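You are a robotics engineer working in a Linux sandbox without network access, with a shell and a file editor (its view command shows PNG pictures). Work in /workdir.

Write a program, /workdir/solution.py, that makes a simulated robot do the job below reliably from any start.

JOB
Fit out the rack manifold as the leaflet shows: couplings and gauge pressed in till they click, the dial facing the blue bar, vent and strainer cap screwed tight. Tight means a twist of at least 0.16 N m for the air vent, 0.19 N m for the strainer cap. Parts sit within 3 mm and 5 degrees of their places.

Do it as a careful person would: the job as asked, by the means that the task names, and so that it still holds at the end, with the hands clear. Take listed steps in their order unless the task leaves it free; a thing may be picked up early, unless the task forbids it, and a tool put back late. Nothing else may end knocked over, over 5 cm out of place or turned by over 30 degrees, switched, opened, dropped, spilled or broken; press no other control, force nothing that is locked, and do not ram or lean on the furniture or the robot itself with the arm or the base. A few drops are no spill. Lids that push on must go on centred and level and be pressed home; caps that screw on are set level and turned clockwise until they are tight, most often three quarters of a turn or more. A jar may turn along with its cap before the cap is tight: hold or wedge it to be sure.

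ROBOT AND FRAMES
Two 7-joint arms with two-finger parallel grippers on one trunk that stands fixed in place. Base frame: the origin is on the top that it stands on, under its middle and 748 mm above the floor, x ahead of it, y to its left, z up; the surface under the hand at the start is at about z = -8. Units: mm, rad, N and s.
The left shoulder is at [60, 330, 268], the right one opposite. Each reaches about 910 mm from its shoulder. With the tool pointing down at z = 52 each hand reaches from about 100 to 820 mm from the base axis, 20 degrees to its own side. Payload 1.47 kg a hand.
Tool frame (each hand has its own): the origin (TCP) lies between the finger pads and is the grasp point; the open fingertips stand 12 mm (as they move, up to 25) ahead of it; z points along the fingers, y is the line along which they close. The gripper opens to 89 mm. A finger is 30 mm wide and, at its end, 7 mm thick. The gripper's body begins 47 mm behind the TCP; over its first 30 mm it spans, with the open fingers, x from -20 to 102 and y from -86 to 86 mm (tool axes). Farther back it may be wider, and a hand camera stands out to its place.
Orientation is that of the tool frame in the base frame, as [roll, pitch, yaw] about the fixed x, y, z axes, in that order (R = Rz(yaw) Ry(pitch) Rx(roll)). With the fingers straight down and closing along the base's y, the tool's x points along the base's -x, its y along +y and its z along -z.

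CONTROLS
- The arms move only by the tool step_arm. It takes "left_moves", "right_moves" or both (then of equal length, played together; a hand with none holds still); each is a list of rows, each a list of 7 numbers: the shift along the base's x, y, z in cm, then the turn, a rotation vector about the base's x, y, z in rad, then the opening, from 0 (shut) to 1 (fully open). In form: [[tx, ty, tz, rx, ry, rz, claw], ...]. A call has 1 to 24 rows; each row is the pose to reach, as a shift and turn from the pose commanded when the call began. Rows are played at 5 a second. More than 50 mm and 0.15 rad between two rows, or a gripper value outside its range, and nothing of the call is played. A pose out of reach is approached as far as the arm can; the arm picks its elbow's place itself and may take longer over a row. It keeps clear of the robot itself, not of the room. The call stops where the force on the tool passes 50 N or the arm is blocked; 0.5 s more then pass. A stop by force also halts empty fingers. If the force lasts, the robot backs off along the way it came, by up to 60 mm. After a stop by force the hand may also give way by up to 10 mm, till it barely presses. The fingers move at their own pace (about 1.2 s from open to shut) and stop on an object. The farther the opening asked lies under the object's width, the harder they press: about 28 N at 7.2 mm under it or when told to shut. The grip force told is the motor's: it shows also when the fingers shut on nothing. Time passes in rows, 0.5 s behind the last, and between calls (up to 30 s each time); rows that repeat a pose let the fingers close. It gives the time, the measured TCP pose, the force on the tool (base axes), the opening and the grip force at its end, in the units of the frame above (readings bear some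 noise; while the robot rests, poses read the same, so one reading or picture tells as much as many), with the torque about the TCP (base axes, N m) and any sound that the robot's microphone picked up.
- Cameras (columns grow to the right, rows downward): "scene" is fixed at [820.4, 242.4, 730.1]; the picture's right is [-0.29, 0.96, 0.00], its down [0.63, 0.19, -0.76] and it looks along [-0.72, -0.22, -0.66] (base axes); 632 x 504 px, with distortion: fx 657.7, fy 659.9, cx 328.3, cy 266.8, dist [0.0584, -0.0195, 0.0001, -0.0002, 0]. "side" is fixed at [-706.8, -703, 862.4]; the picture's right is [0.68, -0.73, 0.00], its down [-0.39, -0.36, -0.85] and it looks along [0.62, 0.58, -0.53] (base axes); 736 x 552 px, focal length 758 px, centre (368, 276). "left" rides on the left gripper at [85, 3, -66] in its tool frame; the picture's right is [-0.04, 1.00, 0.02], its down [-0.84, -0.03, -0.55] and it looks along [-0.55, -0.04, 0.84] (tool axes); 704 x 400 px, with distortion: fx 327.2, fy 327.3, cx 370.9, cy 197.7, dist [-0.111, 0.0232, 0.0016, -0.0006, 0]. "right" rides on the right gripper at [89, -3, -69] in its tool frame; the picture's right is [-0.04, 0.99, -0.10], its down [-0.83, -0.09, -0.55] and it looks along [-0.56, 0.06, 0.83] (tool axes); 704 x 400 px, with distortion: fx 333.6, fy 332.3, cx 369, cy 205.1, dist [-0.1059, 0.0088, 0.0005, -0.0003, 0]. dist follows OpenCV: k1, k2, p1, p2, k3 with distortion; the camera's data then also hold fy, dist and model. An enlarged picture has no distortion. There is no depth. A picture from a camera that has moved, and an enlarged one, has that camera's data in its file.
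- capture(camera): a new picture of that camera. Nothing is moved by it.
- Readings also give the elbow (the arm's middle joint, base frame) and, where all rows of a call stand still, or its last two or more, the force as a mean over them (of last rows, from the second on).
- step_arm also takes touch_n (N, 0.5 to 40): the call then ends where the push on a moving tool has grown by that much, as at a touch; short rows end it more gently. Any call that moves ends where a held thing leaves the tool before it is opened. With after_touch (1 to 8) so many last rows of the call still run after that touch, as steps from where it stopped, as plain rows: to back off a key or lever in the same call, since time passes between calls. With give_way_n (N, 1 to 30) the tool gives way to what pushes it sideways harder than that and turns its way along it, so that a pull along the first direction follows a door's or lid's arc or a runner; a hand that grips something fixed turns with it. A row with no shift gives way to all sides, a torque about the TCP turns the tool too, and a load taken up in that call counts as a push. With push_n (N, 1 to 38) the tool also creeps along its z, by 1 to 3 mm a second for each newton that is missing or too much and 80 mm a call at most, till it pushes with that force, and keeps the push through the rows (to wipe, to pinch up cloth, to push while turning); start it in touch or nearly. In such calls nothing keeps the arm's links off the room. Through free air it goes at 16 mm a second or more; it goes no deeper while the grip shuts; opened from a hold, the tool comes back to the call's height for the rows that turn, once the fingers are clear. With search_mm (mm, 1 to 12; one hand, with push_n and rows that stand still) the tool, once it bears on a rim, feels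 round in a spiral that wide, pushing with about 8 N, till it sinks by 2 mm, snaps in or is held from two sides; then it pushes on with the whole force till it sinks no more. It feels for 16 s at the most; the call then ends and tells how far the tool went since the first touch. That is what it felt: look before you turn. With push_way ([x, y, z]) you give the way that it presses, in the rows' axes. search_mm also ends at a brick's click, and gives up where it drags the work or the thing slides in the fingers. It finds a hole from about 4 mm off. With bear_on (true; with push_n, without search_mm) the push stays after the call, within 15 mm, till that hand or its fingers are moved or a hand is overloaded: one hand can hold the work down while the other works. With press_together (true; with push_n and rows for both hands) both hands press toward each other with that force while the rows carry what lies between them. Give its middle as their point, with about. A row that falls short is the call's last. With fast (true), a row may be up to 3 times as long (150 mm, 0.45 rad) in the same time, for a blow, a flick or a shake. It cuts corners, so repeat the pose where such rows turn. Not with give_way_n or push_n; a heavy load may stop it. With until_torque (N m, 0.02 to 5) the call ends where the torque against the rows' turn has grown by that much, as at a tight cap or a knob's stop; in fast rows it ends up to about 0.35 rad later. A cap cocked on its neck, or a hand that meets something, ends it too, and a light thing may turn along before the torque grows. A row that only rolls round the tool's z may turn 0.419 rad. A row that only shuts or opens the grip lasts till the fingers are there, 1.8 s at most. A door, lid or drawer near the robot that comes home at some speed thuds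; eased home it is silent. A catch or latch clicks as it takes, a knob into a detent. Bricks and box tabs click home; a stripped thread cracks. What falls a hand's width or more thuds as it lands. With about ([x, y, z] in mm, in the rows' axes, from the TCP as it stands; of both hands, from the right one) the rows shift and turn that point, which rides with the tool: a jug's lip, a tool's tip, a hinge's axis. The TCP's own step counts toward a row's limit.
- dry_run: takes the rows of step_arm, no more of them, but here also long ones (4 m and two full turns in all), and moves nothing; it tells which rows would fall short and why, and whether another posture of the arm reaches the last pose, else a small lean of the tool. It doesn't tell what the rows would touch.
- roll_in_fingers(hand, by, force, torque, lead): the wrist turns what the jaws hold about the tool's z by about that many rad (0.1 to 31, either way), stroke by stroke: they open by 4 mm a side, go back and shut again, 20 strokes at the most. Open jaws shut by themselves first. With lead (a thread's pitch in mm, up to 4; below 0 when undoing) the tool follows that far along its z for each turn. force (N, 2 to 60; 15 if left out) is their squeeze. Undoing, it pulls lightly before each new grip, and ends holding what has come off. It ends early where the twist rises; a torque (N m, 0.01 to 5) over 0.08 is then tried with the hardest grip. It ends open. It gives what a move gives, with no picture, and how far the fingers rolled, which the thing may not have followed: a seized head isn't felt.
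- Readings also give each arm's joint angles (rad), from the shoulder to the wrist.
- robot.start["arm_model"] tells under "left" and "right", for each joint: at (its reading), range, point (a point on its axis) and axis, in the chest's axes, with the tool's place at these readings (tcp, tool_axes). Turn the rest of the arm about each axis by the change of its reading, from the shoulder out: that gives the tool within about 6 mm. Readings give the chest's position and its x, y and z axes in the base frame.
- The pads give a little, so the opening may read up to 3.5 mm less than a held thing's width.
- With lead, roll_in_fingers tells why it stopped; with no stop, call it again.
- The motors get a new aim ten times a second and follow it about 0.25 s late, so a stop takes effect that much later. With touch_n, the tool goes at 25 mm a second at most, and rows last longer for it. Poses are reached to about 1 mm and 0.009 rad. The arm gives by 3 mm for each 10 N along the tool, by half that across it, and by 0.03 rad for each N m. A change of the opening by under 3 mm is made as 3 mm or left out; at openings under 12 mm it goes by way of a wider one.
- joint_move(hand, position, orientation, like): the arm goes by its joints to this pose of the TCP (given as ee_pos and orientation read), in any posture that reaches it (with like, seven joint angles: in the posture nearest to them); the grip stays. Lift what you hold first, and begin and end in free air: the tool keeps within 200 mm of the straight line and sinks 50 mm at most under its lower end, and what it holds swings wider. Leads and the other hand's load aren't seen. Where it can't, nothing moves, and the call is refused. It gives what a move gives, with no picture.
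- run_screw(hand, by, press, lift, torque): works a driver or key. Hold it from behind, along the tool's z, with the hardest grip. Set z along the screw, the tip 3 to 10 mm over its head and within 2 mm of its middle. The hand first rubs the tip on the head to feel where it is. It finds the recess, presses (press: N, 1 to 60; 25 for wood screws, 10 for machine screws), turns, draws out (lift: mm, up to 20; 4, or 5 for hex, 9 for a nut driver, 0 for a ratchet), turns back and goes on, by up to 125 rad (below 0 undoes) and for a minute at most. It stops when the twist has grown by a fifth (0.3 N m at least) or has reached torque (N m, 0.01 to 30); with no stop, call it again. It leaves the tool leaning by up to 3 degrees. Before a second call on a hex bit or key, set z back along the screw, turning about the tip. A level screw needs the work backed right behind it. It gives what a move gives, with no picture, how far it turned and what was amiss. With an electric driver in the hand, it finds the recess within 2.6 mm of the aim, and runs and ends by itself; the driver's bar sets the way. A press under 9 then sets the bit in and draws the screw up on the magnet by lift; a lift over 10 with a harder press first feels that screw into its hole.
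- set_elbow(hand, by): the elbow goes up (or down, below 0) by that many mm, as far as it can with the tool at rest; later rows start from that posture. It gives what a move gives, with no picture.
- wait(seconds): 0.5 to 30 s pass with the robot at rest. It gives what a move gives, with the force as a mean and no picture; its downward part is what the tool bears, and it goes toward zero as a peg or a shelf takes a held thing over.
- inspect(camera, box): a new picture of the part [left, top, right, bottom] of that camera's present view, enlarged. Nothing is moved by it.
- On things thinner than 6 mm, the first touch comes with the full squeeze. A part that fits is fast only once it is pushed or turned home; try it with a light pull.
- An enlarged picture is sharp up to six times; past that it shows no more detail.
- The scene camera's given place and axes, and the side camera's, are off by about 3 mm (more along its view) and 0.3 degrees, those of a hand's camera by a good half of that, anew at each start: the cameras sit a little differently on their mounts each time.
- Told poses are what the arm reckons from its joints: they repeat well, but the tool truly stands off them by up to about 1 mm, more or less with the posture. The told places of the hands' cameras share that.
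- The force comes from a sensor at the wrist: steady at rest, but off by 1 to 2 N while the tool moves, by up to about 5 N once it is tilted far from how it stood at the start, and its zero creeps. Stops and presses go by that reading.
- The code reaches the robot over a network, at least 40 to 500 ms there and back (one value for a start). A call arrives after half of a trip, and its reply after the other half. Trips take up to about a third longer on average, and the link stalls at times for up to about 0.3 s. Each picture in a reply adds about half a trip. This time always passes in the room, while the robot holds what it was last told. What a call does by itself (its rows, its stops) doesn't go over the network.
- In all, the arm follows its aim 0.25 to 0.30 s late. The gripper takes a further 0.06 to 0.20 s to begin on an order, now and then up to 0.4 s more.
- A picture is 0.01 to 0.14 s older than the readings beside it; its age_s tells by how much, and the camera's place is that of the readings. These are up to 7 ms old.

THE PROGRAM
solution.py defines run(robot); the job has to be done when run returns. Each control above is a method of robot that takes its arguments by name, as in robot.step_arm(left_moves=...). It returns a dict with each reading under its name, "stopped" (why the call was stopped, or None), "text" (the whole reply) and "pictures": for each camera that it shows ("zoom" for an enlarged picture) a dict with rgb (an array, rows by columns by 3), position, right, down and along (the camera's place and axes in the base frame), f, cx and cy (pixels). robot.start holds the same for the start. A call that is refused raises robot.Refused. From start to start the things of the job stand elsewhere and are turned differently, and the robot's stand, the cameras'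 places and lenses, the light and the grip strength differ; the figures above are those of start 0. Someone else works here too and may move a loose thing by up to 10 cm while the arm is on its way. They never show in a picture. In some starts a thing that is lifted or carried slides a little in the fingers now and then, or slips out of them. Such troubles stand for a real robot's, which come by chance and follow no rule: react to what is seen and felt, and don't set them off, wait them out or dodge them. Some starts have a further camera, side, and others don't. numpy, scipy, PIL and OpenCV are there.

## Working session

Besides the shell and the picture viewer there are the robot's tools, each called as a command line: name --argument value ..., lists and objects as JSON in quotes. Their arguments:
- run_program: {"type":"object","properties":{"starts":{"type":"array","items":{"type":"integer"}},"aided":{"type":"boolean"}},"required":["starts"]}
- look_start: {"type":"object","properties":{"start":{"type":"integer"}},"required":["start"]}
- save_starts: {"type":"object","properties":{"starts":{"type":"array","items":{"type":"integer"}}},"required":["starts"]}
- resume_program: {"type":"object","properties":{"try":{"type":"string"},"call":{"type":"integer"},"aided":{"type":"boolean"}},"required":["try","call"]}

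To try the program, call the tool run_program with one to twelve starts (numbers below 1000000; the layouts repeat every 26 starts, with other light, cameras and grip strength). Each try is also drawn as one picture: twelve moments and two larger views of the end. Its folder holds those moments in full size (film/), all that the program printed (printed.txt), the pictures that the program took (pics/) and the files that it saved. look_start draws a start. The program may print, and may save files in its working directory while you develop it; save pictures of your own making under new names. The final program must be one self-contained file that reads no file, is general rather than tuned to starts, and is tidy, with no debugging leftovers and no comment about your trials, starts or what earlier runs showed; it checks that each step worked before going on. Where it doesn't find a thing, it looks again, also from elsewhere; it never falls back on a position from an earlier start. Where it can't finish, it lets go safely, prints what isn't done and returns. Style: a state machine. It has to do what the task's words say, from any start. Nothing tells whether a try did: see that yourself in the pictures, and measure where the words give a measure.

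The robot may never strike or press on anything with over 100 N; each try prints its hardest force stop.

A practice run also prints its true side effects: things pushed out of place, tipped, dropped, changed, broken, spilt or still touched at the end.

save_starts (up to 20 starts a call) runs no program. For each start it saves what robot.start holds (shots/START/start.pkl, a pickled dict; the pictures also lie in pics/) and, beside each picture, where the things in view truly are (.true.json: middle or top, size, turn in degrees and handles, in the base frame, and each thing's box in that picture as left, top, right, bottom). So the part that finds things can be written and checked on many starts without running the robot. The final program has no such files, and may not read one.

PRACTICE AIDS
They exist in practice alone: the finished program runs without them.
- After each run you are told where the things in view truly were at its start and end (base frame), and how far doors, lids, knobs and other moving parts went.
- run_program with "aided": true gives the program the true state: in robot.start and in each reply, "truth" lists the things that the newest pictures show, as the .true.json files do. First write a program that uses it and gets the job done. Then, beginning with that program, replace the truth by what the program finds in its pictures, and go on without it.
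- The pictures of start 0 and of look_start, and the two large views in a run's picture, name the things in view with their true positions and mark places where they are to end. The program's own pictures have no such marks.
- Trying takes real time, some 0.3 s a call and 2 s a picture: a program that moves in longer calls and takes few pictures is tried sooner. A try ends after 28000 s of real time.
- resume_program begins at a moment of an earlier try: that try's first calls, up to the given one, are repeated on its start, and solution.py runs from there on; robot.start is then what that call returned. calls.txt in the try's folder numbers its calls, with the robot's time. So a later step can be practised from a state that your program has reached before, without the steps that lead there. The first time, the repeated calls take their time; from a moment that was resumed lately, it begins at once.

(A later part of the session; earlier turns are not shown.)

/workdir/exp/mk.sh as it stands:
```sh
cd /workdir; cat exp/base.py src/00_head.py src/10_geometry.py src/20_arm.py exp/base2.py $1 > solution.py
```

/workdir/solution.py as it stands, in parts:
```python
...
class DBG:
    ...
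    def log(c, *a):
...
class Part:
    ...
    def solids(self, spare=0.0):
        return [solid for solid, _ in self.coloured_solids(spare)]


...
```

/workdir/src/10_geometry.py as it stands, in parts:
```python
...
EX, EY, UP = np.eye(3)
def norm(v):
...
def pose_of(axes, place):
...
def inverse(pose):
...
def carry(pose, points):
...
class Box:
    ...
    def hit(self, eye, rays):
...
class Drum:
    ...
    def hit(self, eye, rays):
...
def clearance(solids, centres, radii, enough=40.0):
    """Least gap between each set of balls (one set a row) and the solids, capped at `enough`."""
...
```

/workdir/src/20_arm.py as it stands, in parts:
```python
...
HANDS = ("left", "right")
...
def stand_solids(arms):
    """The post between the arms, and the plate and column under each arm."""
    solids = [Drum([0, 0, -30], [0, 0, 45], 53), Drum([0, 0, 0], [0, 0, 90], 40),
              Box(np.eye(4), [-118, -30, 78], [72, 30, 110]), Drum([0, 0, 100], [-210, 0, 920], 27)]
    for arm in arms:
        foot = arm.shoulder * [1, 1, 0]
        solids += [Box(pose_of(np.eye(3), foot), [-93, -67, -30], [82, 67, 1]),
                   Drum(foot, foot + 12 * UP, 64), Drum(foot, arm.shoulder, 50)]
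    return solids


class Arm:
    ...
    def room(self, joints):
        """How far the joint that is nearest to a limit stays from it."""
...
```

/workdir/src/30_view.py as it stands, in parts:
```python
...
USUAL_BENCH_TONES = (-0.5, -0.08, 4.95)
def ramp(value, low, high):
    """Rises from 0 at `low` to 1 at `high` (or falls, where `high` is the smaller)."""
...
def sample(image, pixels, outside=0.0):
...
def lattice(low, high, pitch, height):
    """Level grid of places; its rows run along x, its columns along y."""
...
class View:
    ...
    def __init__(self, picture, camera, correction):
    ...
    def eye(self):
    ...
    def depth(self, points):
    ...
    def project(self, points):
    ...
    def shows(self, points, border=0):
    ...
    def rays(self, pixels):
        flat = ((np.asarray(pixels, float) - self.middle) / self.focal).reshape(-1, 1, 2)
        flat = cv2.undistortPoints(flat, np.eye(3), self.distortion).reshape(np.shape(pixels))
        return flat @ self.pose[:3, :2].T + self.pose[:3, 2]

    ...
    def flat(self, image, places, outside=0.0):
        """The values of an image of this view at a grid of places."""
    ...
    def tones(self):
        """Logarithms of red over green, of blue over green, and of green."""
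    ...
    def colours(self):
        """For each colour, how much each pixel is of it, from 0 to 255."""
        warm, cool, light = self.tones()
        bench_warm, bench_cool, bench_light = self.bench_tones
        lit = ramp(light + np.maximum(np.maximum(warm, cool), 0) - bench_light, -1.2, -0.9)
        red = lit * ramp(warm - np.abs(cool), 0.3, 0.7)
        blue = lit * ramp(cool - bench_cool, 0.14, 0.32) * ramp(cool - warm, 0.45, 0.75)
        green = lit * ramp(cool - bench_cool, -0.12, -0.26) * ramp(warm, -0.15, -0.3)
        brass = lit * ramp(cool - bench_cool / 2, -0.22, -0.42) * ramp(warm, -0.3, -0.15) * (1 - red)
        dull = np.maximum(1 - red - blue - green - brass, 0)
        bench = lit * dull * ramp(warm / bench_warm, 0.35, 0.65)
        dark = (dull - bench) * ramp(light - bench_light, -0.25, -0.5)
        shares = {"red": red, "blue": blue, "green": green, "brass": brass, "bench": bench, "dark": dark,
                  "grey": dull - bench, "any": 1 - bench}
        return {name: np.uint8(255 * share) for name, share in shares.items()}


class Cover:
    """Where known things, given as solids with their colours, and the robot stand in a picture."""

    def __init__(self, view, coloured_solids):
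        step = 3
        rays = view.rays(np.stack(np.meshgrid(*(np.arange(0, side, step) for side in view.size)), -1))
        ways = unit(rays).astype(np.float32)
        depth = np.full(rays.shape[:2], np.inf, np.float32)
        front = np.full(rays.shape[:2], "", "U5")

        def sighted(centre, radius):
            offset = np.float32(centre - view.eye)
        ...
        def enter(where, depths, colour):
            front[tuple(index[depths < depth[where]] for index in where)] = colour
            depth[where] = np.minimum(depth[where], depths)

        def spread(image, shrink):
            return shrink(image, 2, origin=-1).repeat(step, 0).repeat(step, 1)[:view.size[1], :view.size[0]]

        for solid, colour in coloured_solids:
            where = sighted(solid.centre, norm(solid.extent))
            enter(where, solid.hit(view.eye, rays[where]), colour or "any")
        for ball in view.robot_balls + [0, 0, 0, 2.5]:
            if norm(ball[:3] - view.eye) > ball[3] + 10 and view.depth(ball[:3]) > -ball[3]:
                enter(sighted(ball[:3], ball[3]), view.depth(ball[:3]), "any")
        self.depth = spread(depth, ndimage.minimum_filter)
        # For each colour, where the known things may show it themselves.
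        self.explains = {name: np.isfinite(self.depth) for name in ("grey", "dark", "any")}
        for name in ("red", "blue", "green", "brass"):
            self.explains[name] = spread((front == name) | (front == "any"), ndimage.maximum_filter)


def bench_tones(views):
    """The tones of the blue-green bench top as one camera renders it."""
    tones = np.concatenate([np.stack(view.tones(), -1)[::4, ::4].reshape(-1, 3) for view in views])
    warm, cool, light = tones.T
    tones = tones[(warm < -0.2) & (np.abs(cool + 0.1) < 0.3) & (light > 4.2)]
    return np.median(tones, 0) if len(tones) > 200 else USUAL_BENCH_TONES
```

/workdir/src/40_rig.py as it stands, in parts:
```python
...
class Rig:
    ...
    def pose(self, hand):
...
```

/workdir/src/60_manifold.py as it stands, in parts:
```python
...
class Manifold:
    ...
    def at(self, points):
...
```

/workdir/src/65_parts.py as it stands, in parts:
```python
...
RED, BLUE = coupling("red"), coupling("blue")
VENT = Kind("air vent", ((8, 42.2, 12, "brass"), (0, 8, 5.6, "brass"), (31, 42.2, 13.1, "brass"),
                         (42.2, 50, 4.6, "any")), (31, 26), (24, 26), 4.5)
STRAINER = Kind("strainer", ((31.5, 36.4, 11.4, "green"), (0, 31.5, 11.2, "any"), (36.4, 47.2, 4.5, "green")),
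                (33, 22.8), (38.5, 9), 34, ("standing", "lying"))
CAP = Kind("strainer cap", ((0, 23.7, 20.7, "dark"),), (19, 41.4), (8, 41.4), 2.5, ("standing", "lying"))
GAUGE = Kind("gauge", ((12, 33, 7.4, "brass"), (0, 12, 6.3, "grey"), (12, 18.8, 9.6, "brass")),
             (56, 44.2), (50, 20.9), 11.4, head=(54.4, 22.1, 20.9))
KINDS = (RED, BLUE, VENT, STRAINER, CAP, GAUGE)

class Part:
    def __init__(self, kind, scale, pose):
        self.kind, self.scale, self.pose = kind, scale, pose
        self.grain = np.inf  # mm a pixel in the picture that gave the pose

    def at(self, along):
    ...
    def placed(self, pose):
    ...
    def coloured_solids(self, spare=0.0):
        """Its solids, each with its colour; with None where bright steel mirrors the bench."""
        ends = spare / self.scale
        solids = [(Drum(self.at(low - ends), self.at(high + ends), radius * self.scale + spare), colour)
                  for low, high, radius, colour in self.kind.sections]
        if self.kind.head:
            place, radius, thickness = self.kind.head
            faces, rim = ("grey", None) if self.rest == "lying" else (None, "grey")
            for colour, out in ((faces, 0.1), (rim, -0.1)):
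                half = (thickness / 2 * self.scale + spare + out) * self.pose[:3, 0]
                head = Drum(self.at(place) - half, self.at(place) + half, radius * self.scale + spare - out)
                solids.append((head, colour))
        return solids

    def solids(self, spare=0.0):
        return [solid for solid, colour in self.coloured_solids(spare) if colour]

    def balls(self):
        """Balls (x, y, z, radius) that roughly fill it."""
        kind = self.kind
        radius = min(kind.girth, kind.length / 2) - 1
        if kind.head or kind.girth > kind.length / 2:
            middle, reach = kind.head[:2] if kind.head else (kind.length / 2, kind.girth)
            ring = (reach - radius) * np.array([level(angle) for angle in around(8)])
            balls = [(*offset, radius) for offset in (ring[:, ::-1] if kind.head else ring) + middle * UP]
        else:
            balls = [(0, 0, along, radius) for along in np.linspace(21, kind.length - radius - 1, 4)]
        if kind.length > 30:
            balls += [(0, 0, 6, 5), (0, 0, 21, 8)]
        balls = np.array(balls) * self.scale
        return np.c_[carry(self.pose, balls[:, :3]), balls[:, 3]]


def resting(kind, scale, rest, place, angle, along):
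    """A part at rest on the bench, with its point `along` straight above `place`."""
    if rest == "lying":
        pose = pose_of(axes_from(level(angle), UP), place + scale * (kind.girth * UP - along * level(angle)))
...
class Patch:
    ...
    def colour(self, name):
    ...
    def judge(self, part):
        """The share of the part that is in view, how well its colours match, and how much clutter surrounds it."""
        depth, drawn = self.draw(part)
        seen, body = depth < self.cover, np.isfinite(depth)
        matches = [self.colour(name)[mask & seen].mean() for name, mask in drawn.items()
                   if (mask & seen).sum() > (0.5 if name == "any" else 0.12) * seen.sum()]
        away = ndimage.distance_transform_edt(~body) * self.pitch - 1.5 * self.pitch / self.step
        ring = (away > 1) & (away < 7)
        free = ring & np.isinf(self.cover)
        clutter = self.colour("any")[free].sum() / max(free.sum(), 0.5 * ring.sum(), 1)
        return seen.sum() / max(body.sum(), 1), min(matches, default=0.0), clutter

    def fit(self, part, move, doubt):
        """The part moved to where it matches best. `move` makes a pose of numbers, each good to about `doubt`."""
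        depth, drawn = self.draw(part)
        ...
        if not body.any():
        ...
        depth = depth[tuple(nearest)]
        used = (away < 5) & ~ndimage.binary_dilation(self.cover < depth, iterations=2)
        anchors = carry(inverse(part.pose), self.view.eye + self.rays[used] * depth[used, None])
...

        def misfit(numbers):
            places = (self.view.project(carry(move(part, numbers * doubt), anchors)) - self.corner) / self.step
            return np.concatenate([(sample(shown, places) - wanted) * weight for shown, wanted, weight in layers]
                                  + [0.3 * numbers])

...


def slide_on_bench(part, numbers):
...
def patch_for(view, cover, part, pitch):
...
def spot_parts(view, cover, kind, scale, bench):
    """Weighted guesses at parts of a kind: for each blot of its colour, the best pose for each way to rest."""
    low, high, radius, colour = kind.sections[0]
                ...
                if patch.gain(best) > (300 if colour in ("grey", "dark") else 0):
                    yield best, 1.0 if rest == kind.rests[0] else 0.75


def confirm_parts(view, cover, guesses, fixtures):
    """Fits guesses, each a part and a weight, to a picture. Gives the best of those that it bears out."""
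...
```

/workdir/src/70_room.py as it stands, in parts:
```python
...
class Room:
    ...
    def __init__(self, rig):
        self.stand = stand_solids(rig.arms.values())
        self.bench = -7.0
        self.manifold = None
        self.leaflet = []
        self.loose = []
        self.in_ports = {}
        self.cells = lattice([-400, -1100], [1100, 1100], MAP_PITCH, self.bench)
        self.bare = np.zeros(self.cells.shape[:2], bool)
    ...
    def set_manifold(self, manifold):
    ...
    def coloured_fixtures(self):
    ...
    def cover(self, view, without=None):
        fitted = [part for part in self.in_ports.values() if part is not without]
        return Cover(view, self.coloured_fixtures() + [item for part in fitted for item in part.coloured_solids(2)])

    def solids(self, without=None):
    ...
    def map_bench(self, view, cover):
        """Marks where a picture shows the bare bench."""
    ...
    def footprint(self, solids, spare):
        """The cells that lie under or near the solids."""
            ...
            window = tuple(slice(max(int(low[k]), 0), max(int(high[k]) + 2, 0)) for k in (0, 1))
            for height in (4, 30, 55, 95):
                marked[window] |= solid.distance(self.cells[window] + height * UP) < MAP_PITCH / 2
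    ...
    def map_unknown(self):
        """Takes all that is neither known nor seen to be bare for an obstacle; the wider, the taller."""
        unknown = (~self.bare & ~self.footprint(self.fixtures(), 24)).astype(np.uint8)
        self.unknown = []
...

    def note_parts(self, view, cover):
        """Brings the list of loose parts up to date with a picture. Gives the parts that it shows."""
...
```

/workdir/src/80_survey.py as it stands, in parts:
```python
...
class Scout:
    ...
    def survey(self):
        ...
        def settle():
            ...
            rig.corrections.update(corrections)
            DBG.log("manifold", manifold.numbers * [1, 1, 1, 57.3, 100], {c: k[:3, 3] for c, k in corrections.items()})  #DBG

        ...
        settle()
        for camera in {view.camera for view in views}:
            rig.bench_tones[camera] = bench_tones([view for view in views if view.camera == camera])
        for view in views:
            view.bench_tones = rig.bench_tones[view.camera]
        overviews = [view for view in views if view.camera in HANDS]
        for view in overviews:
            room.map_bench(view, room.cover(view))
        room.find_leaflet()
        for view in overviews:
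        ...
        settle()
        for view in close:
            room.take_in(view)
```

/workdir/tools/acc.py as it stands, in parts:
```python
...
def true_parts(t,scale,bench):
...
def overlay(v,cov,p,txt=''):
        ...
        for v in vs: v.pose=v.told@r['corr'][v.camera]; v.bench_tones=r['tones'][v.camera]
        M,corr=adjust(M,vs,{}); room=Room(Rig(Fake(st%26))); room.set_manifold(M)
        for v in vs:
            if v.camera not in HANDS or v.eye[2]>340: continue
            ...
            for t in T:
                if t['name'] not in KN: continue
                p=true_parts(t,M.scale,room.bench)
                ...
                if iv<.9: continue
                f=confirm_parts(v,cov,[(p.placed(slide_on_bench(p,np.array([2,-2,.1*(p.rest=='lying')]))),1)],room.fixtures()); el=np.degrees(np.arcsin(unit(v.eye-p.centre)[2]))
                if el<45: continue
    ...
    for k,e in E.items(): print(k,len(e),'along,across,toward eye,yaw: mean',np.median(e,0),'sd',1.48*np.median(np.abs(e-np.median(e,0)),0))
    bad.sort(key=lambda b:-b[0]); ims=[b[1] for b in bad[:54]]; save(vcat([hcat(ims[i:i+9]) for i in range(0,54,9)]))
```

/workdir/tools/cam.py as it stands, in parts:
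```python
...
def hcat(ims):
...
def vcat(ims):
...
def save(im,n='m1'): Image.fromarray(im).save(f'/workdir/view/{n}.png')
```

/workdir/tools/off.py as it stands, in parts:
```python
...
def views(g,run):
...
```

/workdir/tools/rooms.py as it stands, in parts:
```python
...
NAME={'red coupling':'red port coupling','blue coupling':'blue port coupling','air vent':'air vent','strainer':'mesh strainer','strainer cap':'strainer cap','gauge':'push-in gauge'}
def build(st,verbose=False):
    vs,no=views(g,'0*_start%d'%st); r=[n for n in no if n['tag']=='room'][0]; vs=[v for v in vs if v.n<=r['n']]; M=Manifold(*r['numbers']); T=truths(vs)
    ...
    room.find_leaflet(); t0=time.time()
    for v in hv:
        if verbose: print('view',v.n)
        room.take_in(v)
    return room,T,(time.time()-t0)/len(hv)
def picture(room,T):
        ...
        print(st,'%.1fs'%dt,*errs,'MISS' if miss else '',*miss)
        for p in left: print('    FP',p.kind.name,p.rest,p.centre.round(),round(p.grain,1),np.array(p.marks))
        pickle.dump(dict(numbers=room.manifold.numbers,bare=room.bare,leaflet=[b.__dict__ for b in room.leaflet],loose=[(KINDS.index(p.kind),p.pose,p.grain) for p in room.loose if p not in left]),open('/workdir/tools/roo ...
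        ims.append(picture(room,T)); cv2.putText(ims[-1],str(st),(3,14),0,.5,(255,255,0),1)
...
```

View /workdir/view/m1.png

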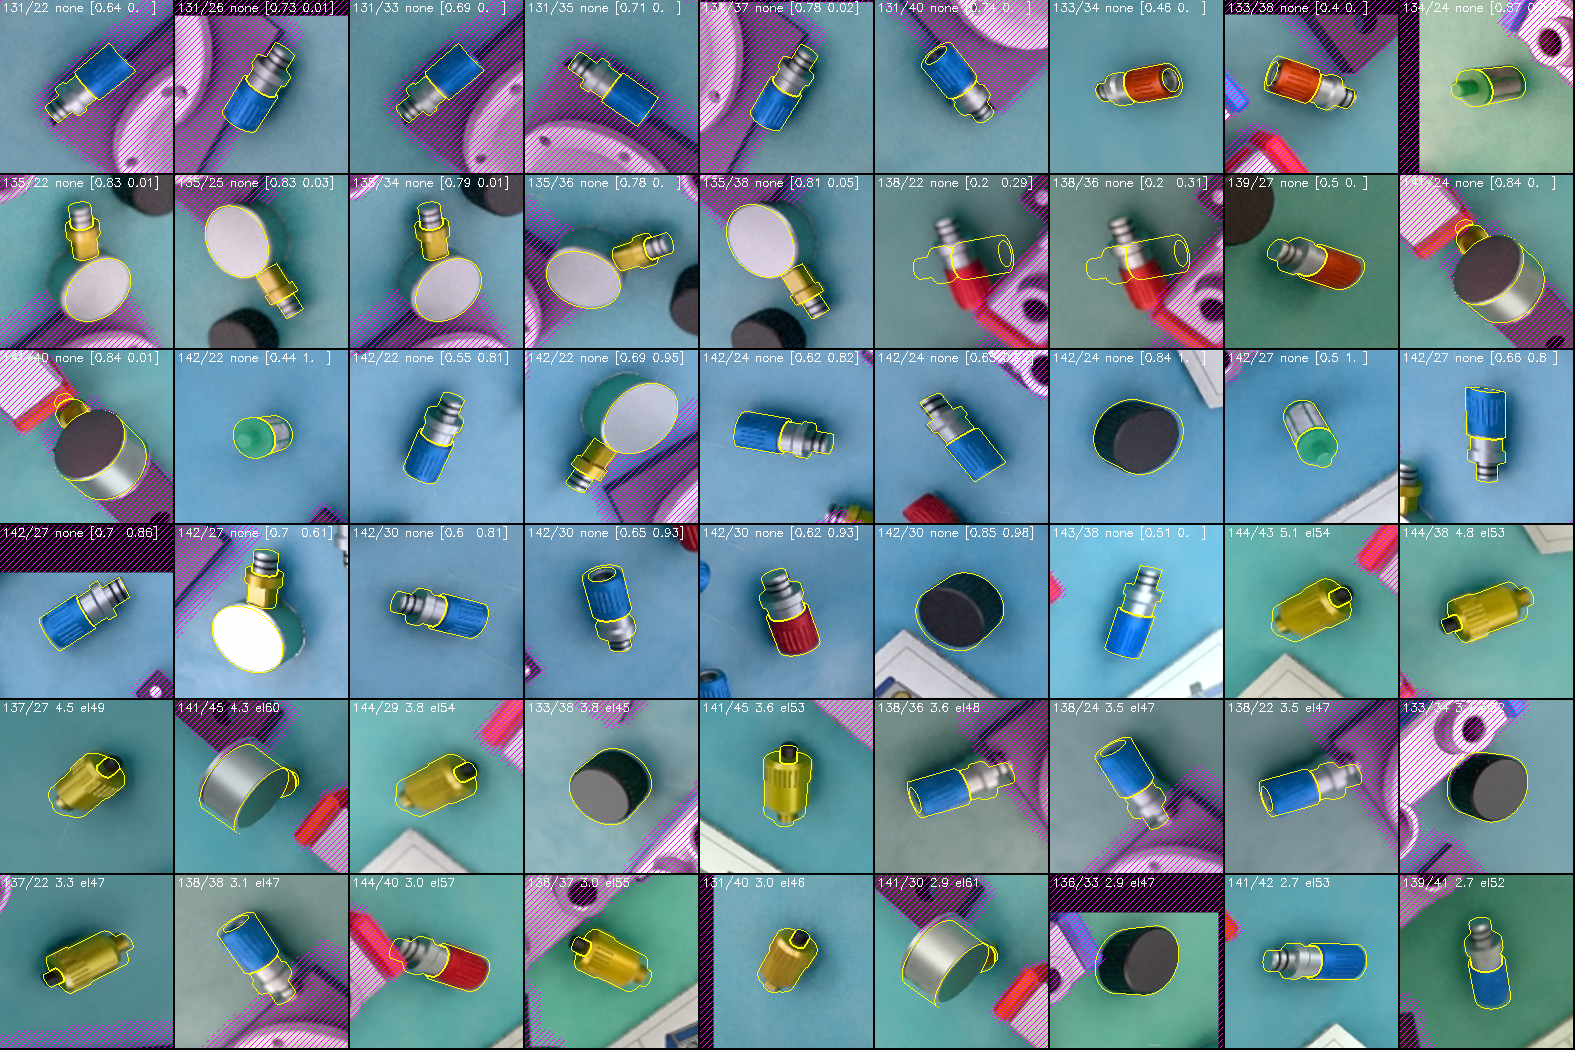

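```bash
cd /workdir && cat > /tmp/a.py <<'E'
import sys; sys.path.insert(0,'/workdir/tools')
from rooms import *
for st in (142,134,143):
    vs,no=views(g,'0*_start%d'%st); r=[n for n in no if n['tag']=='room'][0]; M=Manifold(*r['numbers']); print(st,r['tones'])
    P=M.at(lattice([-450,-150],[450,150],10,0)).reshape(-1,3)
    for c in HANDS:
        o=[]
        for v in vs:
            if v.camera==c and v.shows(P).sum()>100:
                t=np.array([sample(x,v.project(P[v.shows(P)])) for x in v.tones()]).T; o.append(np.median(t[(t[:,0]<-.15)&(t[:,2]>4.1)],0))
        print(c); print(np.array(o).T)
E
python3 /tmp/a.py
```

```text
142 {'scene': array([-0.47,  0.11,  4.98], dtype=float32), 'right': array([-0.42,  0.17,  4.95], dtype=float32), 'left': (-0.5, -0.08, 4.95), 'side': array([-0.54,  0.07,  4.9 ], dtype=float32)}
left
[[-0.51 -0.49 -0.46 -0.42 -0.43 -0.51]
 [ 0.26  0.26  0.25  0.25  0.25  0.27]
 [ 5.01  4.92  5.02  4.97  5.01  4.85]]
right
[[-0.5  -0.43 -0.42 -0.42 -0.4  -0.36 -0.39 -0.47]
 [ 0.19  0.17  0.17  0.17  0.16  0.16  0.17  0.18]
 [ 4.87  4.97  4.93  4.86  4.86  4.93  4.88  4.75]]
134 {'scene': array([-0.48, -0.21,  5.12], dtype=float32), 'right': array([-0.48, -0.28,  5.21], dtype=float32), 'left': array([-0.39, -0.2 ,  5.17], dtype=float32), 'side': array([-0.57, -0.26,  5.06], dtype=float32)}
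left
[[-0.38 -0.38 -0.3  -0.33 -0.38 -0.4 ]
 [-0.2  -0.2  -0.19 -0.2  -0.2  -0.2 ]
 [ 5.15  5.16  5.19  5.1   5.11  5.06]]
right
[[-0.54 -0.44 -0.47 -0.46 -0.4  -0.44 -0.45 -0.45]
 [-0.29 -0.27 -0.28 -0.27 -0.26 -0.27 -0.27 -0.27]
 [ 5.18  5.11  5.19  5.11  5.17  5.07  5.06  5.08]]
143 {'scene': array([-0.51,  0.14,  4.93], dtype=float32), 'right': array([-0.49,  0.16,  5.31], dtype=float32), 'left': array([-0.37,  0.19,  4.93], dtype=float32), 'side': array([-0.35,  0.17,  4.96], dtype=float32)}
left
[[-0.56 -0.44 -0.44 -0.45 -0.42 -0.45 -0.5  -0.43]
 [ 0.24  0.23  0.23  0.22  0.22  0.23  0.24  0.23]
 [ 5.01  4.93  4.91  5.01  5.02  4.98  4.99  4.94]]
right
[[-0.49 -0.49 -0.52 -0.56 -0.57 -0.52]
 [ 0.16  0.17  0.17  0.18  0.18  0.18]
 [ 5.34  5.23  5.19  5.13  5.19  5.14]]
```

```bash
cd /workdir && python3 - <<'E'
p='src/30_view.py'; s=open(p).read()
a=s.index('def bench_tones')
s=s[:a]+'''def bench_tones(views, places):
    """The tones of the blue-green bench top as one camera renders it, from places where most is bare."""
    tones = np.concatenate([np.transpose([sample(tone, view.project(places[view.shows(places)]))
                                          for tone in view.tones()]) for view in views])
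    tones = tones[(tones[:, 0] < -0.12) & (tones[:, 2] > 4.1)]
    return np.median(tones, 0) if len(tones) > 50 else USUAL_BENCH_TONES
'''
s=s.replace("ramp(cool - bench_cool, 0.14, 0.32) * ramp(cool - warm, 0.45, 0.75)","ramp(cool - bench_cool, 0.1, 0.25) * ramp(cool - warm - bench_cool + bench_warm, 0.1, 0.45)")
s=s.replace("cv2.undistortPoints(flat, np.eye(3), self.distortion).reshape(np.shape(pixels))","cv2.undistortPointsIter(flat, np.eye(3), self.distortion, None, None, (cv2.TERM_CRITERIA_COUNT, 9, 0))\n        flat = flat.reshape(np.shape(pixels))")
open(p,'w').write(s)

p='src/20_arm.py'; s=open(p).read()
s=s.replace('''"""The post between the arms, and the plate and column under each arm."""''','''"""The post between the arms, and the column under each arm."""''')
s=s.replace('''        solids += [Box(pose_of(np.eye(3), foot), [-93, -67, -30], [82, 67, 1]),
                   Drum(foot, foot + 12 * UP, 64), Drum(foot, arm.shoulder, 50)]
    return solids
''','''        solids += [Drum(foot - 30 * UP, foot + 12 * UP, 64), Drum(foot, arm.shoulder, 50)]
    return solids


def foot_plates(arms):
    return [Box(pose_of(np.eye(3), arm.shoulder * [1, 1, 0]), [-93, -67, -30], [82, 67, 1]) for arm in arms]
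''')
open(p,'w').write(s)

p='src/65_parts.py'; s=open(p).read()
s=s.replace('((0, 23.7, 20.7, "dark"),), (19, 41.4), (8, 41.4), 2.5, ("standing", "lying"))','((6, 23.7, 20.7, "dark"), (0, 6, 20.7, None)),\n           (19, 41.4), (8, 41.4), 2.5, ("standing", "lying"))')
s=s.replace("return [solid for solid, colour in self.coloured_solids(spare) if colour]","return [solid for solid, _ in self.coloured_solids(spare)]")
s=s.replace("with None where bright steel mirrors the bench","with None where it mirrors the bench or merges with its shadow")
s=s.replace('''        matches = [self.colour(name)[mask & seen].mean() for name, mask in drawn.items()
                   if (mask''','''        matches = [self.colour(name)[mask & seen].mean() + 0.2 * (name == "grey") for name, mask in drawn.items()
                   if (mask''')
s=s.replace('''        used = (away < 5) & ~ndimage''','''        coloured = np.any(list(drawn.values()), 0)[tuple(nearest)]
        used = (away < 5) & coloured & ~ndimage''')
a=s.index('def confirm_parts')
s=s[:a]+'''def confirm_part(view, cover, part, fixtures):
    """The part fitted to a picture, or None if the picture does not bear it out."""
    grain = view.depth(part.centre) / view.focal[0]
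    doubt = np.array([5, 5, 0.3 if part.rest == "lying" or part.kind.head else 0])
    for pitch in (2.2, 1.2, 0.7)[:2 if grain > 0.8 else 3]:
        patch = patch_for(view, cover, part, pitch)
        part = patch.fit(part, slide_on_bench, doubt)
    (in_view, match, clutter), gain, balls = patch.judge(part), patch.gain(part), part.balls()
    overlap = -clearance(fixtures, balls[:, :3], balls[:, 3])
    part.marks = in_view, match, clutter, gain, overlap  #DBG
    if DBG.off == "all": print("      ", view.n, part.kind.name, part.rest, part.centre, np.array(part.marks))  #DBG
    plain = in_view > 0.45 and match > 0.55 and clutter < 0.3 and gain > (400 if part.kind in (CAP, GAUGE) else 100)
    return part if plain and overlap < 2 + 1.5 * grain else None


def support(part, sights):
    """How well the pictures (each a view and its cover) bear a part out: the sum of their gains, and its match."""
    gains, matches = [], []
    for view, cover in sights:
        if view.shows(part.centre):
            patch = patch_for(view, cover, part, 1.5)
            in_view, match, _ = patch.judge(part)
            gains.append(patch.gain(part))
            matches += [match] if in_view > 0.6 else []
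    return sum(gains), np.mean(matches) if matches else None
'''
s=s.replace("        self.grain = np.inf  # mm a pixel in the picture that gave the pose\n","")
s=s.replace("KINDS = (RED, BLUE, VENT, STRAINER, CAP, GAUGE)",'''# The leaflet's steps, in their order.
STEPS = {"red 1": RED, "red 2": RED, "red 3": RED, "blue 1": BLUE, "blue 2": BLUE, "blue 3": BLUE,
         "strainer": STRAINER, "cap": CAP, "vent": VENT, "gauge": GAUGE}''')
s=s.replace("                    yield best, 1.0 if rest == kind.rests[0] else 0.75","                    yield best").replace('"""Weighted guesses at','"""Guesses at')
open(p,'w').write(s)

p='src/70_room.py'; s=open(p).read()
a=s.index('    def note_parts')
s=s[:a]+'''    def lacking(self, kind):
        """How many parts of a kind are not accounted for."""
        known = [*self.loose, *self.in_ports.values(), *self.carried]
        return list(STEPS.values()).count(kind) - sum(part.kind is kind for part in known)

    def note_parts(self, sights, wanted=None):
        """Brings the list of loose parts up to date with pictures, each a view and its cover.

        Gives the parts that they show. Parts of the kind `wanted` are looked for even if none is lacking.
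        """
        fixtures = self.fixtures()
        matches = {part: support(part, sights)[1] for part in self.loose}
        self.loose = [part for part, match in matches.items() if match is None or match > 0.3]
        kinds = [kind for kind in dict.fromkeys(STEPS.values()) if kind is wanted or self.lacking(kind) > 0]
        candidates = []
        for view, cover in sights:
            guesses = [part for part in self.loose if view.shows(part.centre)]
            guesses += [guess for kind in kinds for guess in spot_parts(view, cover, kind, self.manifold.scale, self.bench)
                        if norm(guess.centre - self.manifold.pose[:3, 3]) < 700]
            for guess in guesses:
                part = confirm_part(view, cover, guess, fixtures)
                gain, match = support(part, sights) if part else (0, 0)
                if gain > 0 and (match is None or match > 0.5):
                    likely = guess in self.loose or part.rest == part.kind.rests[0]
                    candidates.append((gain * (1 if likely else 0.75), part))
        shown = []
        for _, part in sorted(candidates, key=lambda candidate: -candidate[0]):
            sight = (part.centre - sights[0][0].eye)[None]
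            hidden = len(sights) == 1 and any(np.isfinite(solid.hit(sights[0][0].eye, sight)[0])
                                              for better in shown for solid in better.solids())
            if hidden or any(part.collides_with(better) for better in shown):
                continue
            same = [known for known in self.loose if known not in shown and (
                norm(known.centre - part.centre) < 32 if known.kind is part.kind else known.collides_with(part))]
            if same or self.lacking(part.kind) > 0:
                known = min(same, key=lambda known: norm(known.centre - part.centre), default=part)
                known.kind, known.pose = part.kind, part.pose
                known.marks = part.marks  #DBG
                self.loose += [] if same else [part]
                shown.append(known)
        self.bare |= self.footprint([solid for part in shown for solid in part.solids()], 16)
        return shown

    def take_in(self, views, wanted=None):
        """Learns from pictures of the same moment. Gives the loose parts that they show."""
        sights = [(view, self.cover(view)) for view in views]
        shown = self.note_parts(sights, wanted)
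        for sight in sights:
            self.map_bench(*sight)
        self.map_unknown()
        return shown
'''
s=s.replace("        self.in_ports = {}\n","        self.carried = []\n        self.in_ports = {}\n")
s=s.replace("        self.bench = -7.0\n","        self.plates = foot_plates(rig.arms.values())\n        self.bench = -7.0\n")
s=s.replace('''        fitted = [part for part in self.in_ports.values() if part is not without]
        return Cover(view, self.coloured_fixtures() + [item for part in fitted for item in part.coloured_solids(2)])
''','''        fitted = [item for part in self.in_ports.values() if part is not without for item in part.coloured_solids(2)]
        return Cover(view, self.coloured_fixtures() + fitted + [(plate, "dark") for plate in self.plates])
''')
s=s.replace("self.footprint(self.fixtures(), 24)","self.footprint(self.fixtures() + self.plates, 24)").replace("for height in (4, 30, 55, 95)","for height in (0, 10, 30, 55, 95)")
open(p,'w').write(s)
p='src/65_parts.py'; s=open(p).read()
s=s.replace('''        return np.c_[carry(self.pose, balls[:, :3]), balls[:, 3]]
''','''        return np.c_[carry(self.pose, balls[:, :3]), balls[:, 3]]

    def collides_with(self, part):
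        balls = part.balls()
        return clearance(self.solids(), balls[:, :3], balls[:, 3]) < -4
''')
open(p,'w').write(s)
p='src/80_survey.py'; s=open(p).read()
s=s.replace('''        for camera in {view.camera for view in views}:
            rig.bench_tones[camera] = bench_tones([view for view in views if view.camera == camera])
        for view in views:
            view.bench_tones = rig.bench_tones[view.camera]
''','')
s=s.replace('''            DBG.log("manifold"''','''            around_it = manifold.at(lattice([-450, -200], [450, 120], 12, 0)).reshape(-1, 3)
            for camera in corrections:
                rig.bench_tones[camera] = bench_tones([view for view in views if view.camera == camera], around_it)
            for view in views:
                view.bench_tones = rig.bench_tones[view.camera]
            DBG.log("manifold"''')
s=s.replace('''        for view in overviews:
            room.note_parts(view, room.cover(view))
''','').replace('''        for view in close:
            room.take_in(view)
''','''        room.take_in(overviews + close)
''')
open(p,'w').write(s)

p='tools/rooms.py'; s=open(p).read()
s=s.replace("    hv=[v","    retone(vs,M)\n    hv=[v").replace("def build(","KINDS=list(dict.fromkeys(STEPS.values()))\ndef retone(vs,M):\n    t={c:bench_tones([v for v in vs if v.camera==c],M.at(lattice([-450,-200],[450,120],12,0)).reshape(-1,3)) for c in {v.camera for v in vs}}\n    for v in vs: v.bench_tones=t[v.camera]\ndef build(")
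s=s.replace("""    for v in hv:
        if verbose: print('view',v.n)
        room.take_in(v)
""","    room.take_in(hv)\n").replace("round(p.grain,1),","").replace(",p.grain)",")")
open(p,'w').write(s)
p='tools/acc.py'; s=open(p).read()
s=s.replace("room.set_manifold(M)\n","room.set_manifold(M); retone(vs,M)\n").replace("f=confirm_parts(v,cov,[(p.placed(slide_on_bench(p,np.array([2,-2,.1*(p.rest=='lying')]))),1)],room.fixtures())","f=confirm_part(v,cov,p.placed(slide_on_bench(p,np.array([2,-2,.1*(p.rest=='lying')]))),room.fixtures())").replace("q=f[0]","q=f")
open(p,'w').write(s)
E
(python3 tools/rooms.py > /tmp/o1 2>&1 &) ; python3 tools/acc.py; sleep 100; cat /tmp/o1
```

```text
('strainer cap', 'standing') 25 along,across,toward eye,yaw: mean [3.54 0.06 3.54 0.  ] sd [1.03 0.6  1.03 0.  ]
('gauge', 'lying') 30 along,across,toward eye,yaw: mean [ 0.35 -0.41 -0.81  0.39] sd [0.78 0.85 0.86 1.41]
('blue coupling', 'lying') 126 along,across,toward eye,yaw: mean [ 0.68 -0.1  -0.39 -0.03] sd [0.68 1.   1.04 1.88]
('strainer', 'standing') 44 along,across,toward eye,yaw: mean [-0.24  0.09 -0.24  0.  ] sd [0.57 0.65 0.57 0.  ]
('red coupling', 'lying') 97 along,across,toward eye,yaw: mean [ 0.74 -0.02 -0.49  0.06] sd [0.74 0.72 1.14 1.36]
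('air vent', 'lying') 21 along,across,toward eye,yaw: mean [-2.23 -0.33 -1.41  0.28] sd [1.61 1.33 1.59 1.26]
('gauge', 'standing') 4 along,across,toward eye,yaw: mean [-1.16 -0.72 -1.16  6.18] sd [ 0.65  0.1   0.65 15.39]
```

```bash
cd /workdir && python3 - <<'E'
p='src/65_parts.py'; s=open(p).read()
a=s.index('        coloured = np.any'); b=s.index('        def misfit')
s=s[:a]+'''        coloured = np.any(list(drawn.values()), 0)[tuple(nearest)]
        weight = ramp(ndimage.gaussian_filter(coloured * 1.0, 1.4), 0.75, 1)
        used = (away < 5) & (weight > 0) & ~ndimage.binary_dilation(self.cover < depth, iterations=2)
        anchors = carry(inverse(part.pose), self.view.eye + self.rays[used] * depth[used, None])
        layers = [(ndimage.gaussian_filter(self.colour(name), 1.4),
                   ndimage.gaussian_filter(mask * 1.0, np.hypot(1.4, 0.6 / self.step))[used],
                   (weight * (mask | ~self.explained[name]))[used]) for name, mask in drawn.items()]

'''+s[b:]
s=s.replace("- wanted) * weight for shown, wanted, weight in layers]","- wanted) * share for shown, wanted, share in layers]")
open(p,'w').write(s)
E
sleep 45; cat /tmp/o1; sed -i "s/    bad.sort(key=lambda b:-b\[0\]); ims=\[b\[1\] for b in bad\[:54\]\]; save(vcat(\[hcat(ims\[i:i+9\]) for i in range(0,54,9)\]))/    bad.sort(key=lambda b:-b[0]); ims=[b[1] for b in bad[:27]]; save(vcat([hcat(ims[i:i+9]) for i in range(0,len(ims),9)]))/; s/if t\['name'\] not in KN: continue/if t['name'] not in KN or (sys.argv[1:] and not any(a in t['name'] for a in sys.argv[1:])): continue/" tools/acc.py; python3 tools/acc.py cap vent gauge; cat /tmp/o1 | tail -n +20
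```

```text
130 0.9s m0.6 b0.8 b2.1 b0.8 r2.6 r1.6 r1.1 s2.6 a1.0 p0.7 
131 0.7s m2.0 b2.0 b0.4 r1.2 r0.4 r1.8 s1.5 a2.8 p1.6 MISS ('blue port coupling', [400.0, -367.0, 2.0], 90)
132 0.8s m1.0 b0.7 b0.4 b0.5 r0.4 r1.6 s3.8 a0.5 p1.0 MISS ('red port coupling', [435.0, -100.0, 10.0], 90)
133 0.7s m1.4 b1.6 b2.1 b1.2 r1.5 r1.2 r1.9 s1.6 a1.5 p1.6 
134 1.1s m1.0 b0.9 b0.9 b1.1 r0.8 r2.0 r0.9 s4.4 a0.9 p0.8 
135 0.9s m1.7 b1.3 b1.2 b1.2 r2.5 r0.7 r1.7 s2.4 a1.3 p0.4 
136 1.0s m1.3 b0.9 b1.1 b0.4 r0.8 r2.9 r1.2 s4.3 a1.3 p0.7 
137 0.9s m1.0 b0.9 b0.7 b1.1 r1.5 r0.8 r0.8 s2.3 a1.0 p1.1 
138 0.9s m1.0 b0.9 b0.2 b1.0 r1.1 r1.0 r0.8 s2.1 a0.7 p0.8 
139 0.8s m1.2 b0.4 b1.5 b1.5 r2.1 r1.4 r0.3 s2.8 a1.1 p1.8 
140 0.7s m2.2 b1.0 b1.1 b0.9 r1.5 r1.4 r2.7 s2.3 a2.0 p1.7 
141 0.8s m1.0 b1.3 b2.3 b1.1 r0.9 r0.8 r1.0 s3.8 a0.8 p2.3 
142 0.8s m1.5 b1.4 b1.7 b0.8 r1.2 r0.8 r2.1 s3.8 a1.3 p1.4 
143 0.8s m0.7 b1.1 b2.1 b0.9 r1.4 r3.7 r1.1 s6.2 a2.5 p0.4 
144 0.8s m2.0 b3.0 b2.1 b2.2 r2.8 r2.6 r2.2 s3.0 a3.1 p1.8 
('strainer cap', 'standing') 25 along,across,toward eye,yaw: mean [3.85 0.08 3.85 0.  ] sd [0.77 0.62 0.77 0.  ]
('gauge', 'lying') 30 along,across,toward eye,yaw: mean [ 0.61 -0.59 -0.95  0.09] sd [1.14 0.91 0.89 1.34]
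('air vent', 'lying') 21 along,across,toward eye,yaw: mean [-2.23 -0.33 -1.41  0.28] sd [1.61 1.33 1.59 1.26]
('gauge', 'standing') 4 along,across,toward eye,yaw: mean [-0.85 -0.33 -0.85  4.65] sd [ 0.17  0.22  0.17 14.24]
```

View /workdir/view/m1.png

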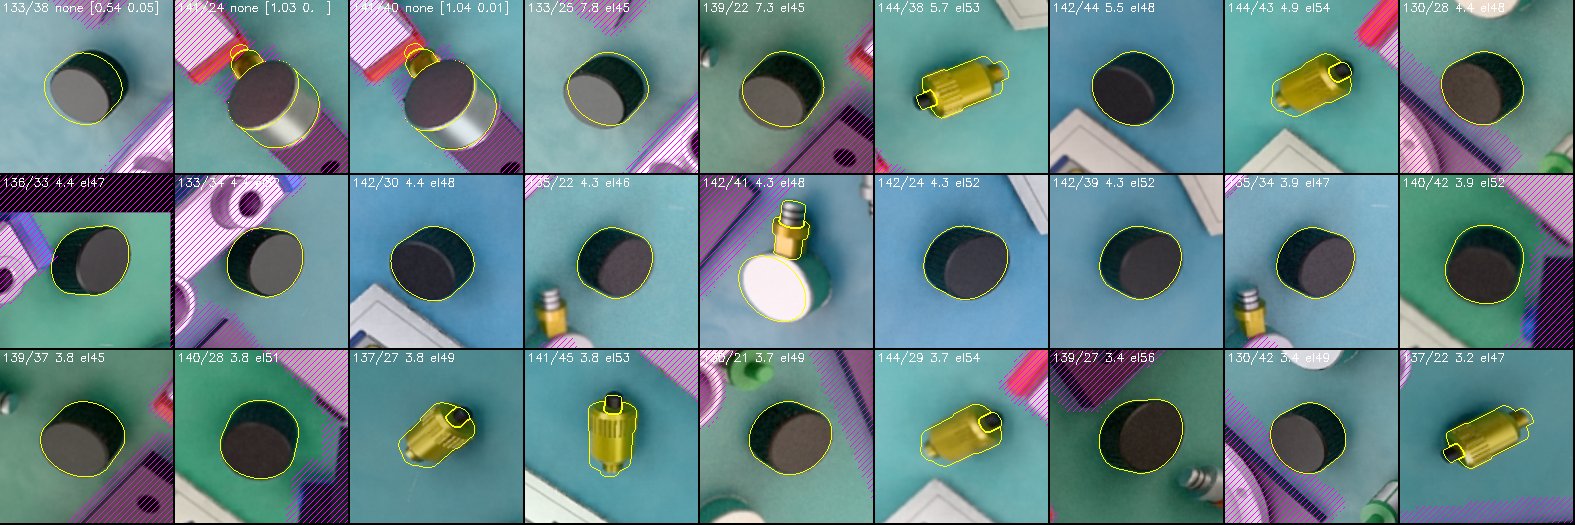

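```bash
cd /workdir && cp view/m1.png /tmp/m_acc.png; python3 tools/rooms.py 131 -v | grep 'blue.*\[ *\(39\|40\|41\).*-3[5-8]' | head; python3 tools/rooms.py 132 -v | grep 'red.*\[ *\(42\|43\|44\).* -\(8\|9\|10\|11\)' | head
```

```text
       15 blue coupling standing [ 403.06 -284.46   18.69] [  1.     0.84   0.19 165.04 -38.97]
131 0.7s m2.0 b2.0 b0.4 r1.6 r0.4 r1.8 s2.0 a2.8 p1.5 MISS ('blue port coupling', [400.0, -367.0, 2.0], 90)
132 0.8s m1.0 b0.7 b0.4 b0.5 r0.4 r1.8 s3.4 a0.5 p1.2 MISS ('red port coupling', [435.0, -100.0, 10.0], 90)
```

```bash
cd /workdir && python3 - <<'E'
p='src/65_parts.py'; s=open(p).read()
s=s.replace('((6, 23.7, 20.7, "dark"), (0, 6, 20.7, None)),\n           (19, 41.4)','((-1.5, 23.7, 20.7, "dark"),), (19, 41.4)')
open(p,'w').write(s)
p='src/30_view.py'; s=open(p).read()
s=s.replace('''        dark = (dull - bench) * ramp(light - bench_light, -0.25, -0.5)
''','''        nearby = cv2.blur(bench * (light - bench_light), (121, 121)) / (cv2.blur(bench, (121, 121)) + 0.02)
        dark = (dull - bench) * ramp(light - bench_light - nearby, -0.1, -0.3)
''')
open(p,'w').write(s)
E
python3 tools/acc.py cap; rm -f view/*; cat > /tmp/a.py <<'E'
import sys; sys.path.insert(0,'/workdir/tools')
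from acc import *
rows=[]
for st,c in((131,[400,-367]),(132,[435,-100])):
    room,T,_=build(st); vs,no=views(g,'0*_start%d'%st); retone(vs,room.manifold)
    t=[t for t in T if t['centre'][:2]==c][0]; p=true_parts(t,room.manifold.scale,room.bench)
    rows.append(hcat([overlay(v,room.cover(v),p,str(v.n)) for v in vs if v.camera in HANDS and v.shows(p.centre)][:9]))
save(vcat(rows))
E
python3 /tmp/a.py
```

```text
('strainer cap', 'standing') 26 along,across,toward eye,yaw: mean [0.75 0.11 0.75 0.  ] sd [0.6 0.7 0.6 0. ]
```

View /workdir/view/m1.png

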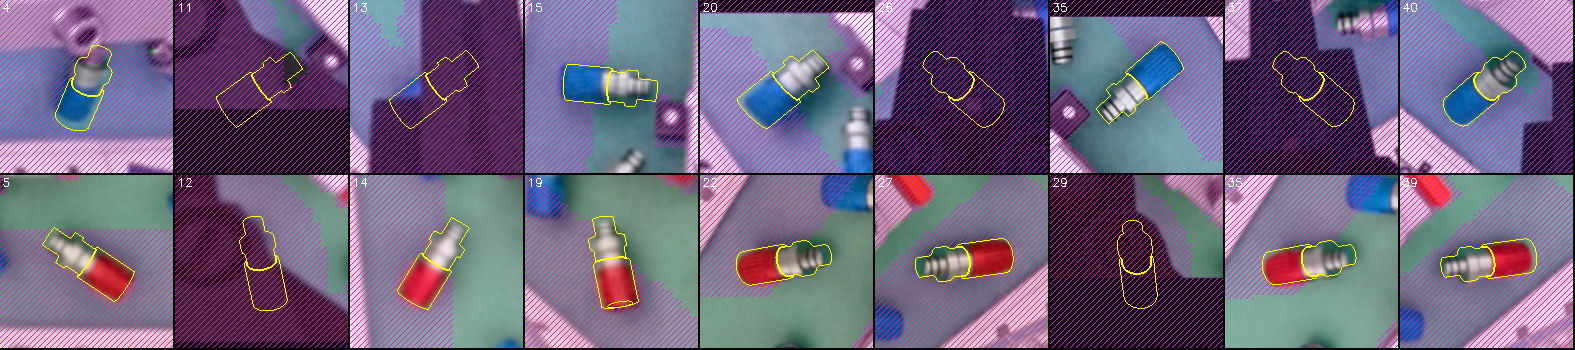

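```bash
cd /workdir && python3 - <<'E'
p='src/30_view.py'; s=open(p).read()
s=s.replace("def __init__(self, view, coloured_solids):","def __init__(self, view, coloured_solids, bench):")
s=s.replace('''            enter(where, solid.hit(view.eye, rays[where]), colour or "any")
''','''            depths = solid.hit(view.eye, rays[where])
            depths[depths * np.minimum(rays[where][:, 2], -1e-6) < bench - 1 - view.eye[2]] = np.inf
            enter(where, depths, colour or "any")
''')
open(p,'w').write(s)
p='src/70_room.py'; s=open(p).read()
s=s.replace('''for plate in self.plates])''','''for plate in self.plates], self.bench)''')
open(p,'w').write(s)
E
(python3 tools/rooms.py 130 131 132 133 134 135 136 > /tmp/o1 2>&1 &) ; python3 tools/rooms.py 137 138 139 140 141 142 143 144; cat /tmp/o1; grep -h 'roll_' runs/0{19,20,21,22,23,24}_start0/log.txt | cut -c1-420 | head -8; grep -h -B1 'roll_' runs/02{2,3,4}_start0/log.txt | grep -v roll_ | cut -c1-260 | head -4
```

```text
137 1.5s m1.0 b0.9 b0.7 b0.6 r1.6 r0.8 r0.8 s1.5 a1.0 p1.5 
138 1.7s m0.3 b0.7 b0.2 b0.9 r1.1 r1.0 r1.2 s1.2 a0.7 p0.6 
139 1.7s m1.2 b0.4 b1.5 b1.5 r2.1 r1.4 r0.7 s0.7 a1.1 p2.0 
140 1.5s m2.2 b1.0 b1.2 b0.9 r1.5 r1.4 r2.7 s1.5 a2.0 p1.8 
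141 1.9s m1.0 b1.3 b2.4 b1.1 r1.0 r0.8 r1.0 s2.0 a0.8 p1.0 
142 2.1s m0.9 b1.4 b1.7 b0.7 r1.2 r0.8 r2.1 s1.1 a1.3 p1.5 
143 1.5s m0.7 b1.0 b1.9 b0.9 r1.5 r2.4 r1.1 s3.1 a2.5 p0.5 
144 1.6s m2.0 b2.9 b2.1 b2.2 r2.8 r2.6 r2.2 s2.8 a3.1 p1.7 
130 1.5s m0.6 b0.8 b2.1 b0.8 r2.5 r2.0 r1.3 s0.8 a1.0 p0.8 
131 1.4s m2.0 b2.9 b0.4 b1.1 r1.5 r0.4 r1.8 s2.2 a2.8 p1.5 
132 1.9s m1.0 b0.7 b0.4 b0.4 r0.4 r1.0 r1.2 s0.9 a0.5 p1.2 
133 1.7s m1.2 b1.6 b2.1 b1.2 r1.3 r1.2 r2.1 s1.9 a1.5 p2.0 
134 2.0s m1.0 b0.8 b0.9 b1.1 r0.8 r1.4 r0.8 s0.7 a0.8 p1.0 
135 2.0s m1.7 b1.3 b1.2 b1.2 r2.7 r0.7 r1.2 s1.1 a1.3 p0.9 
136 1.9s m1.0 b1.0 b0.9 b0.4 r1.0 r2.9 r1.1 s2.2 a1.5 p0.8 
[9 271s cpu1 real62]   . roll_ l {'by': 25, 'force': 20, 'torque': 0.25, 'lead': 1} [206.4, -227.6, 94.9] F [-0.2, 0.0, 0.4] T [0.0, -0.01, 0.01] w 39.7 0.1 q [ 0.55  0.75  0.96  1.72 -0.71  1.05 -2.87]  {'fingers rolled': 20.071, 'strokes': 7}
[50 386s cpu1 real163]   . roll_ l {'by': 25, 'force': 20, 'torque': 0.25, 'lead': 1} [207.4, -226.3, 96.8] F [-0.3, -0.2, 0.1] T [0.02, -0.04, 0.01] w 39.7 0.1 q [ 0.78  0.59  0.63  1.75 -0.42  0.94 -1.79] the twist at the wrist rose to the torque asked for {'fingers rolled': 3.56, 'strokes': 3}
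[8 206s cpu1 real14] TRUTH {'name': 'air vent', 'centre': [206.0, -226.0, 76.0], 'yaw': 136.0, 'tilt': 0, 'foot_top_z': [50.0, 101.0]}
--
[49 370s cpu1 real149] TRUTH {'name': 'air vent', 'centre': [206.0, -226.0, 72.0], 'yaw': 66.0, 'tilt': 0, 'foot_top_z': [46.0, 97.0]}
```

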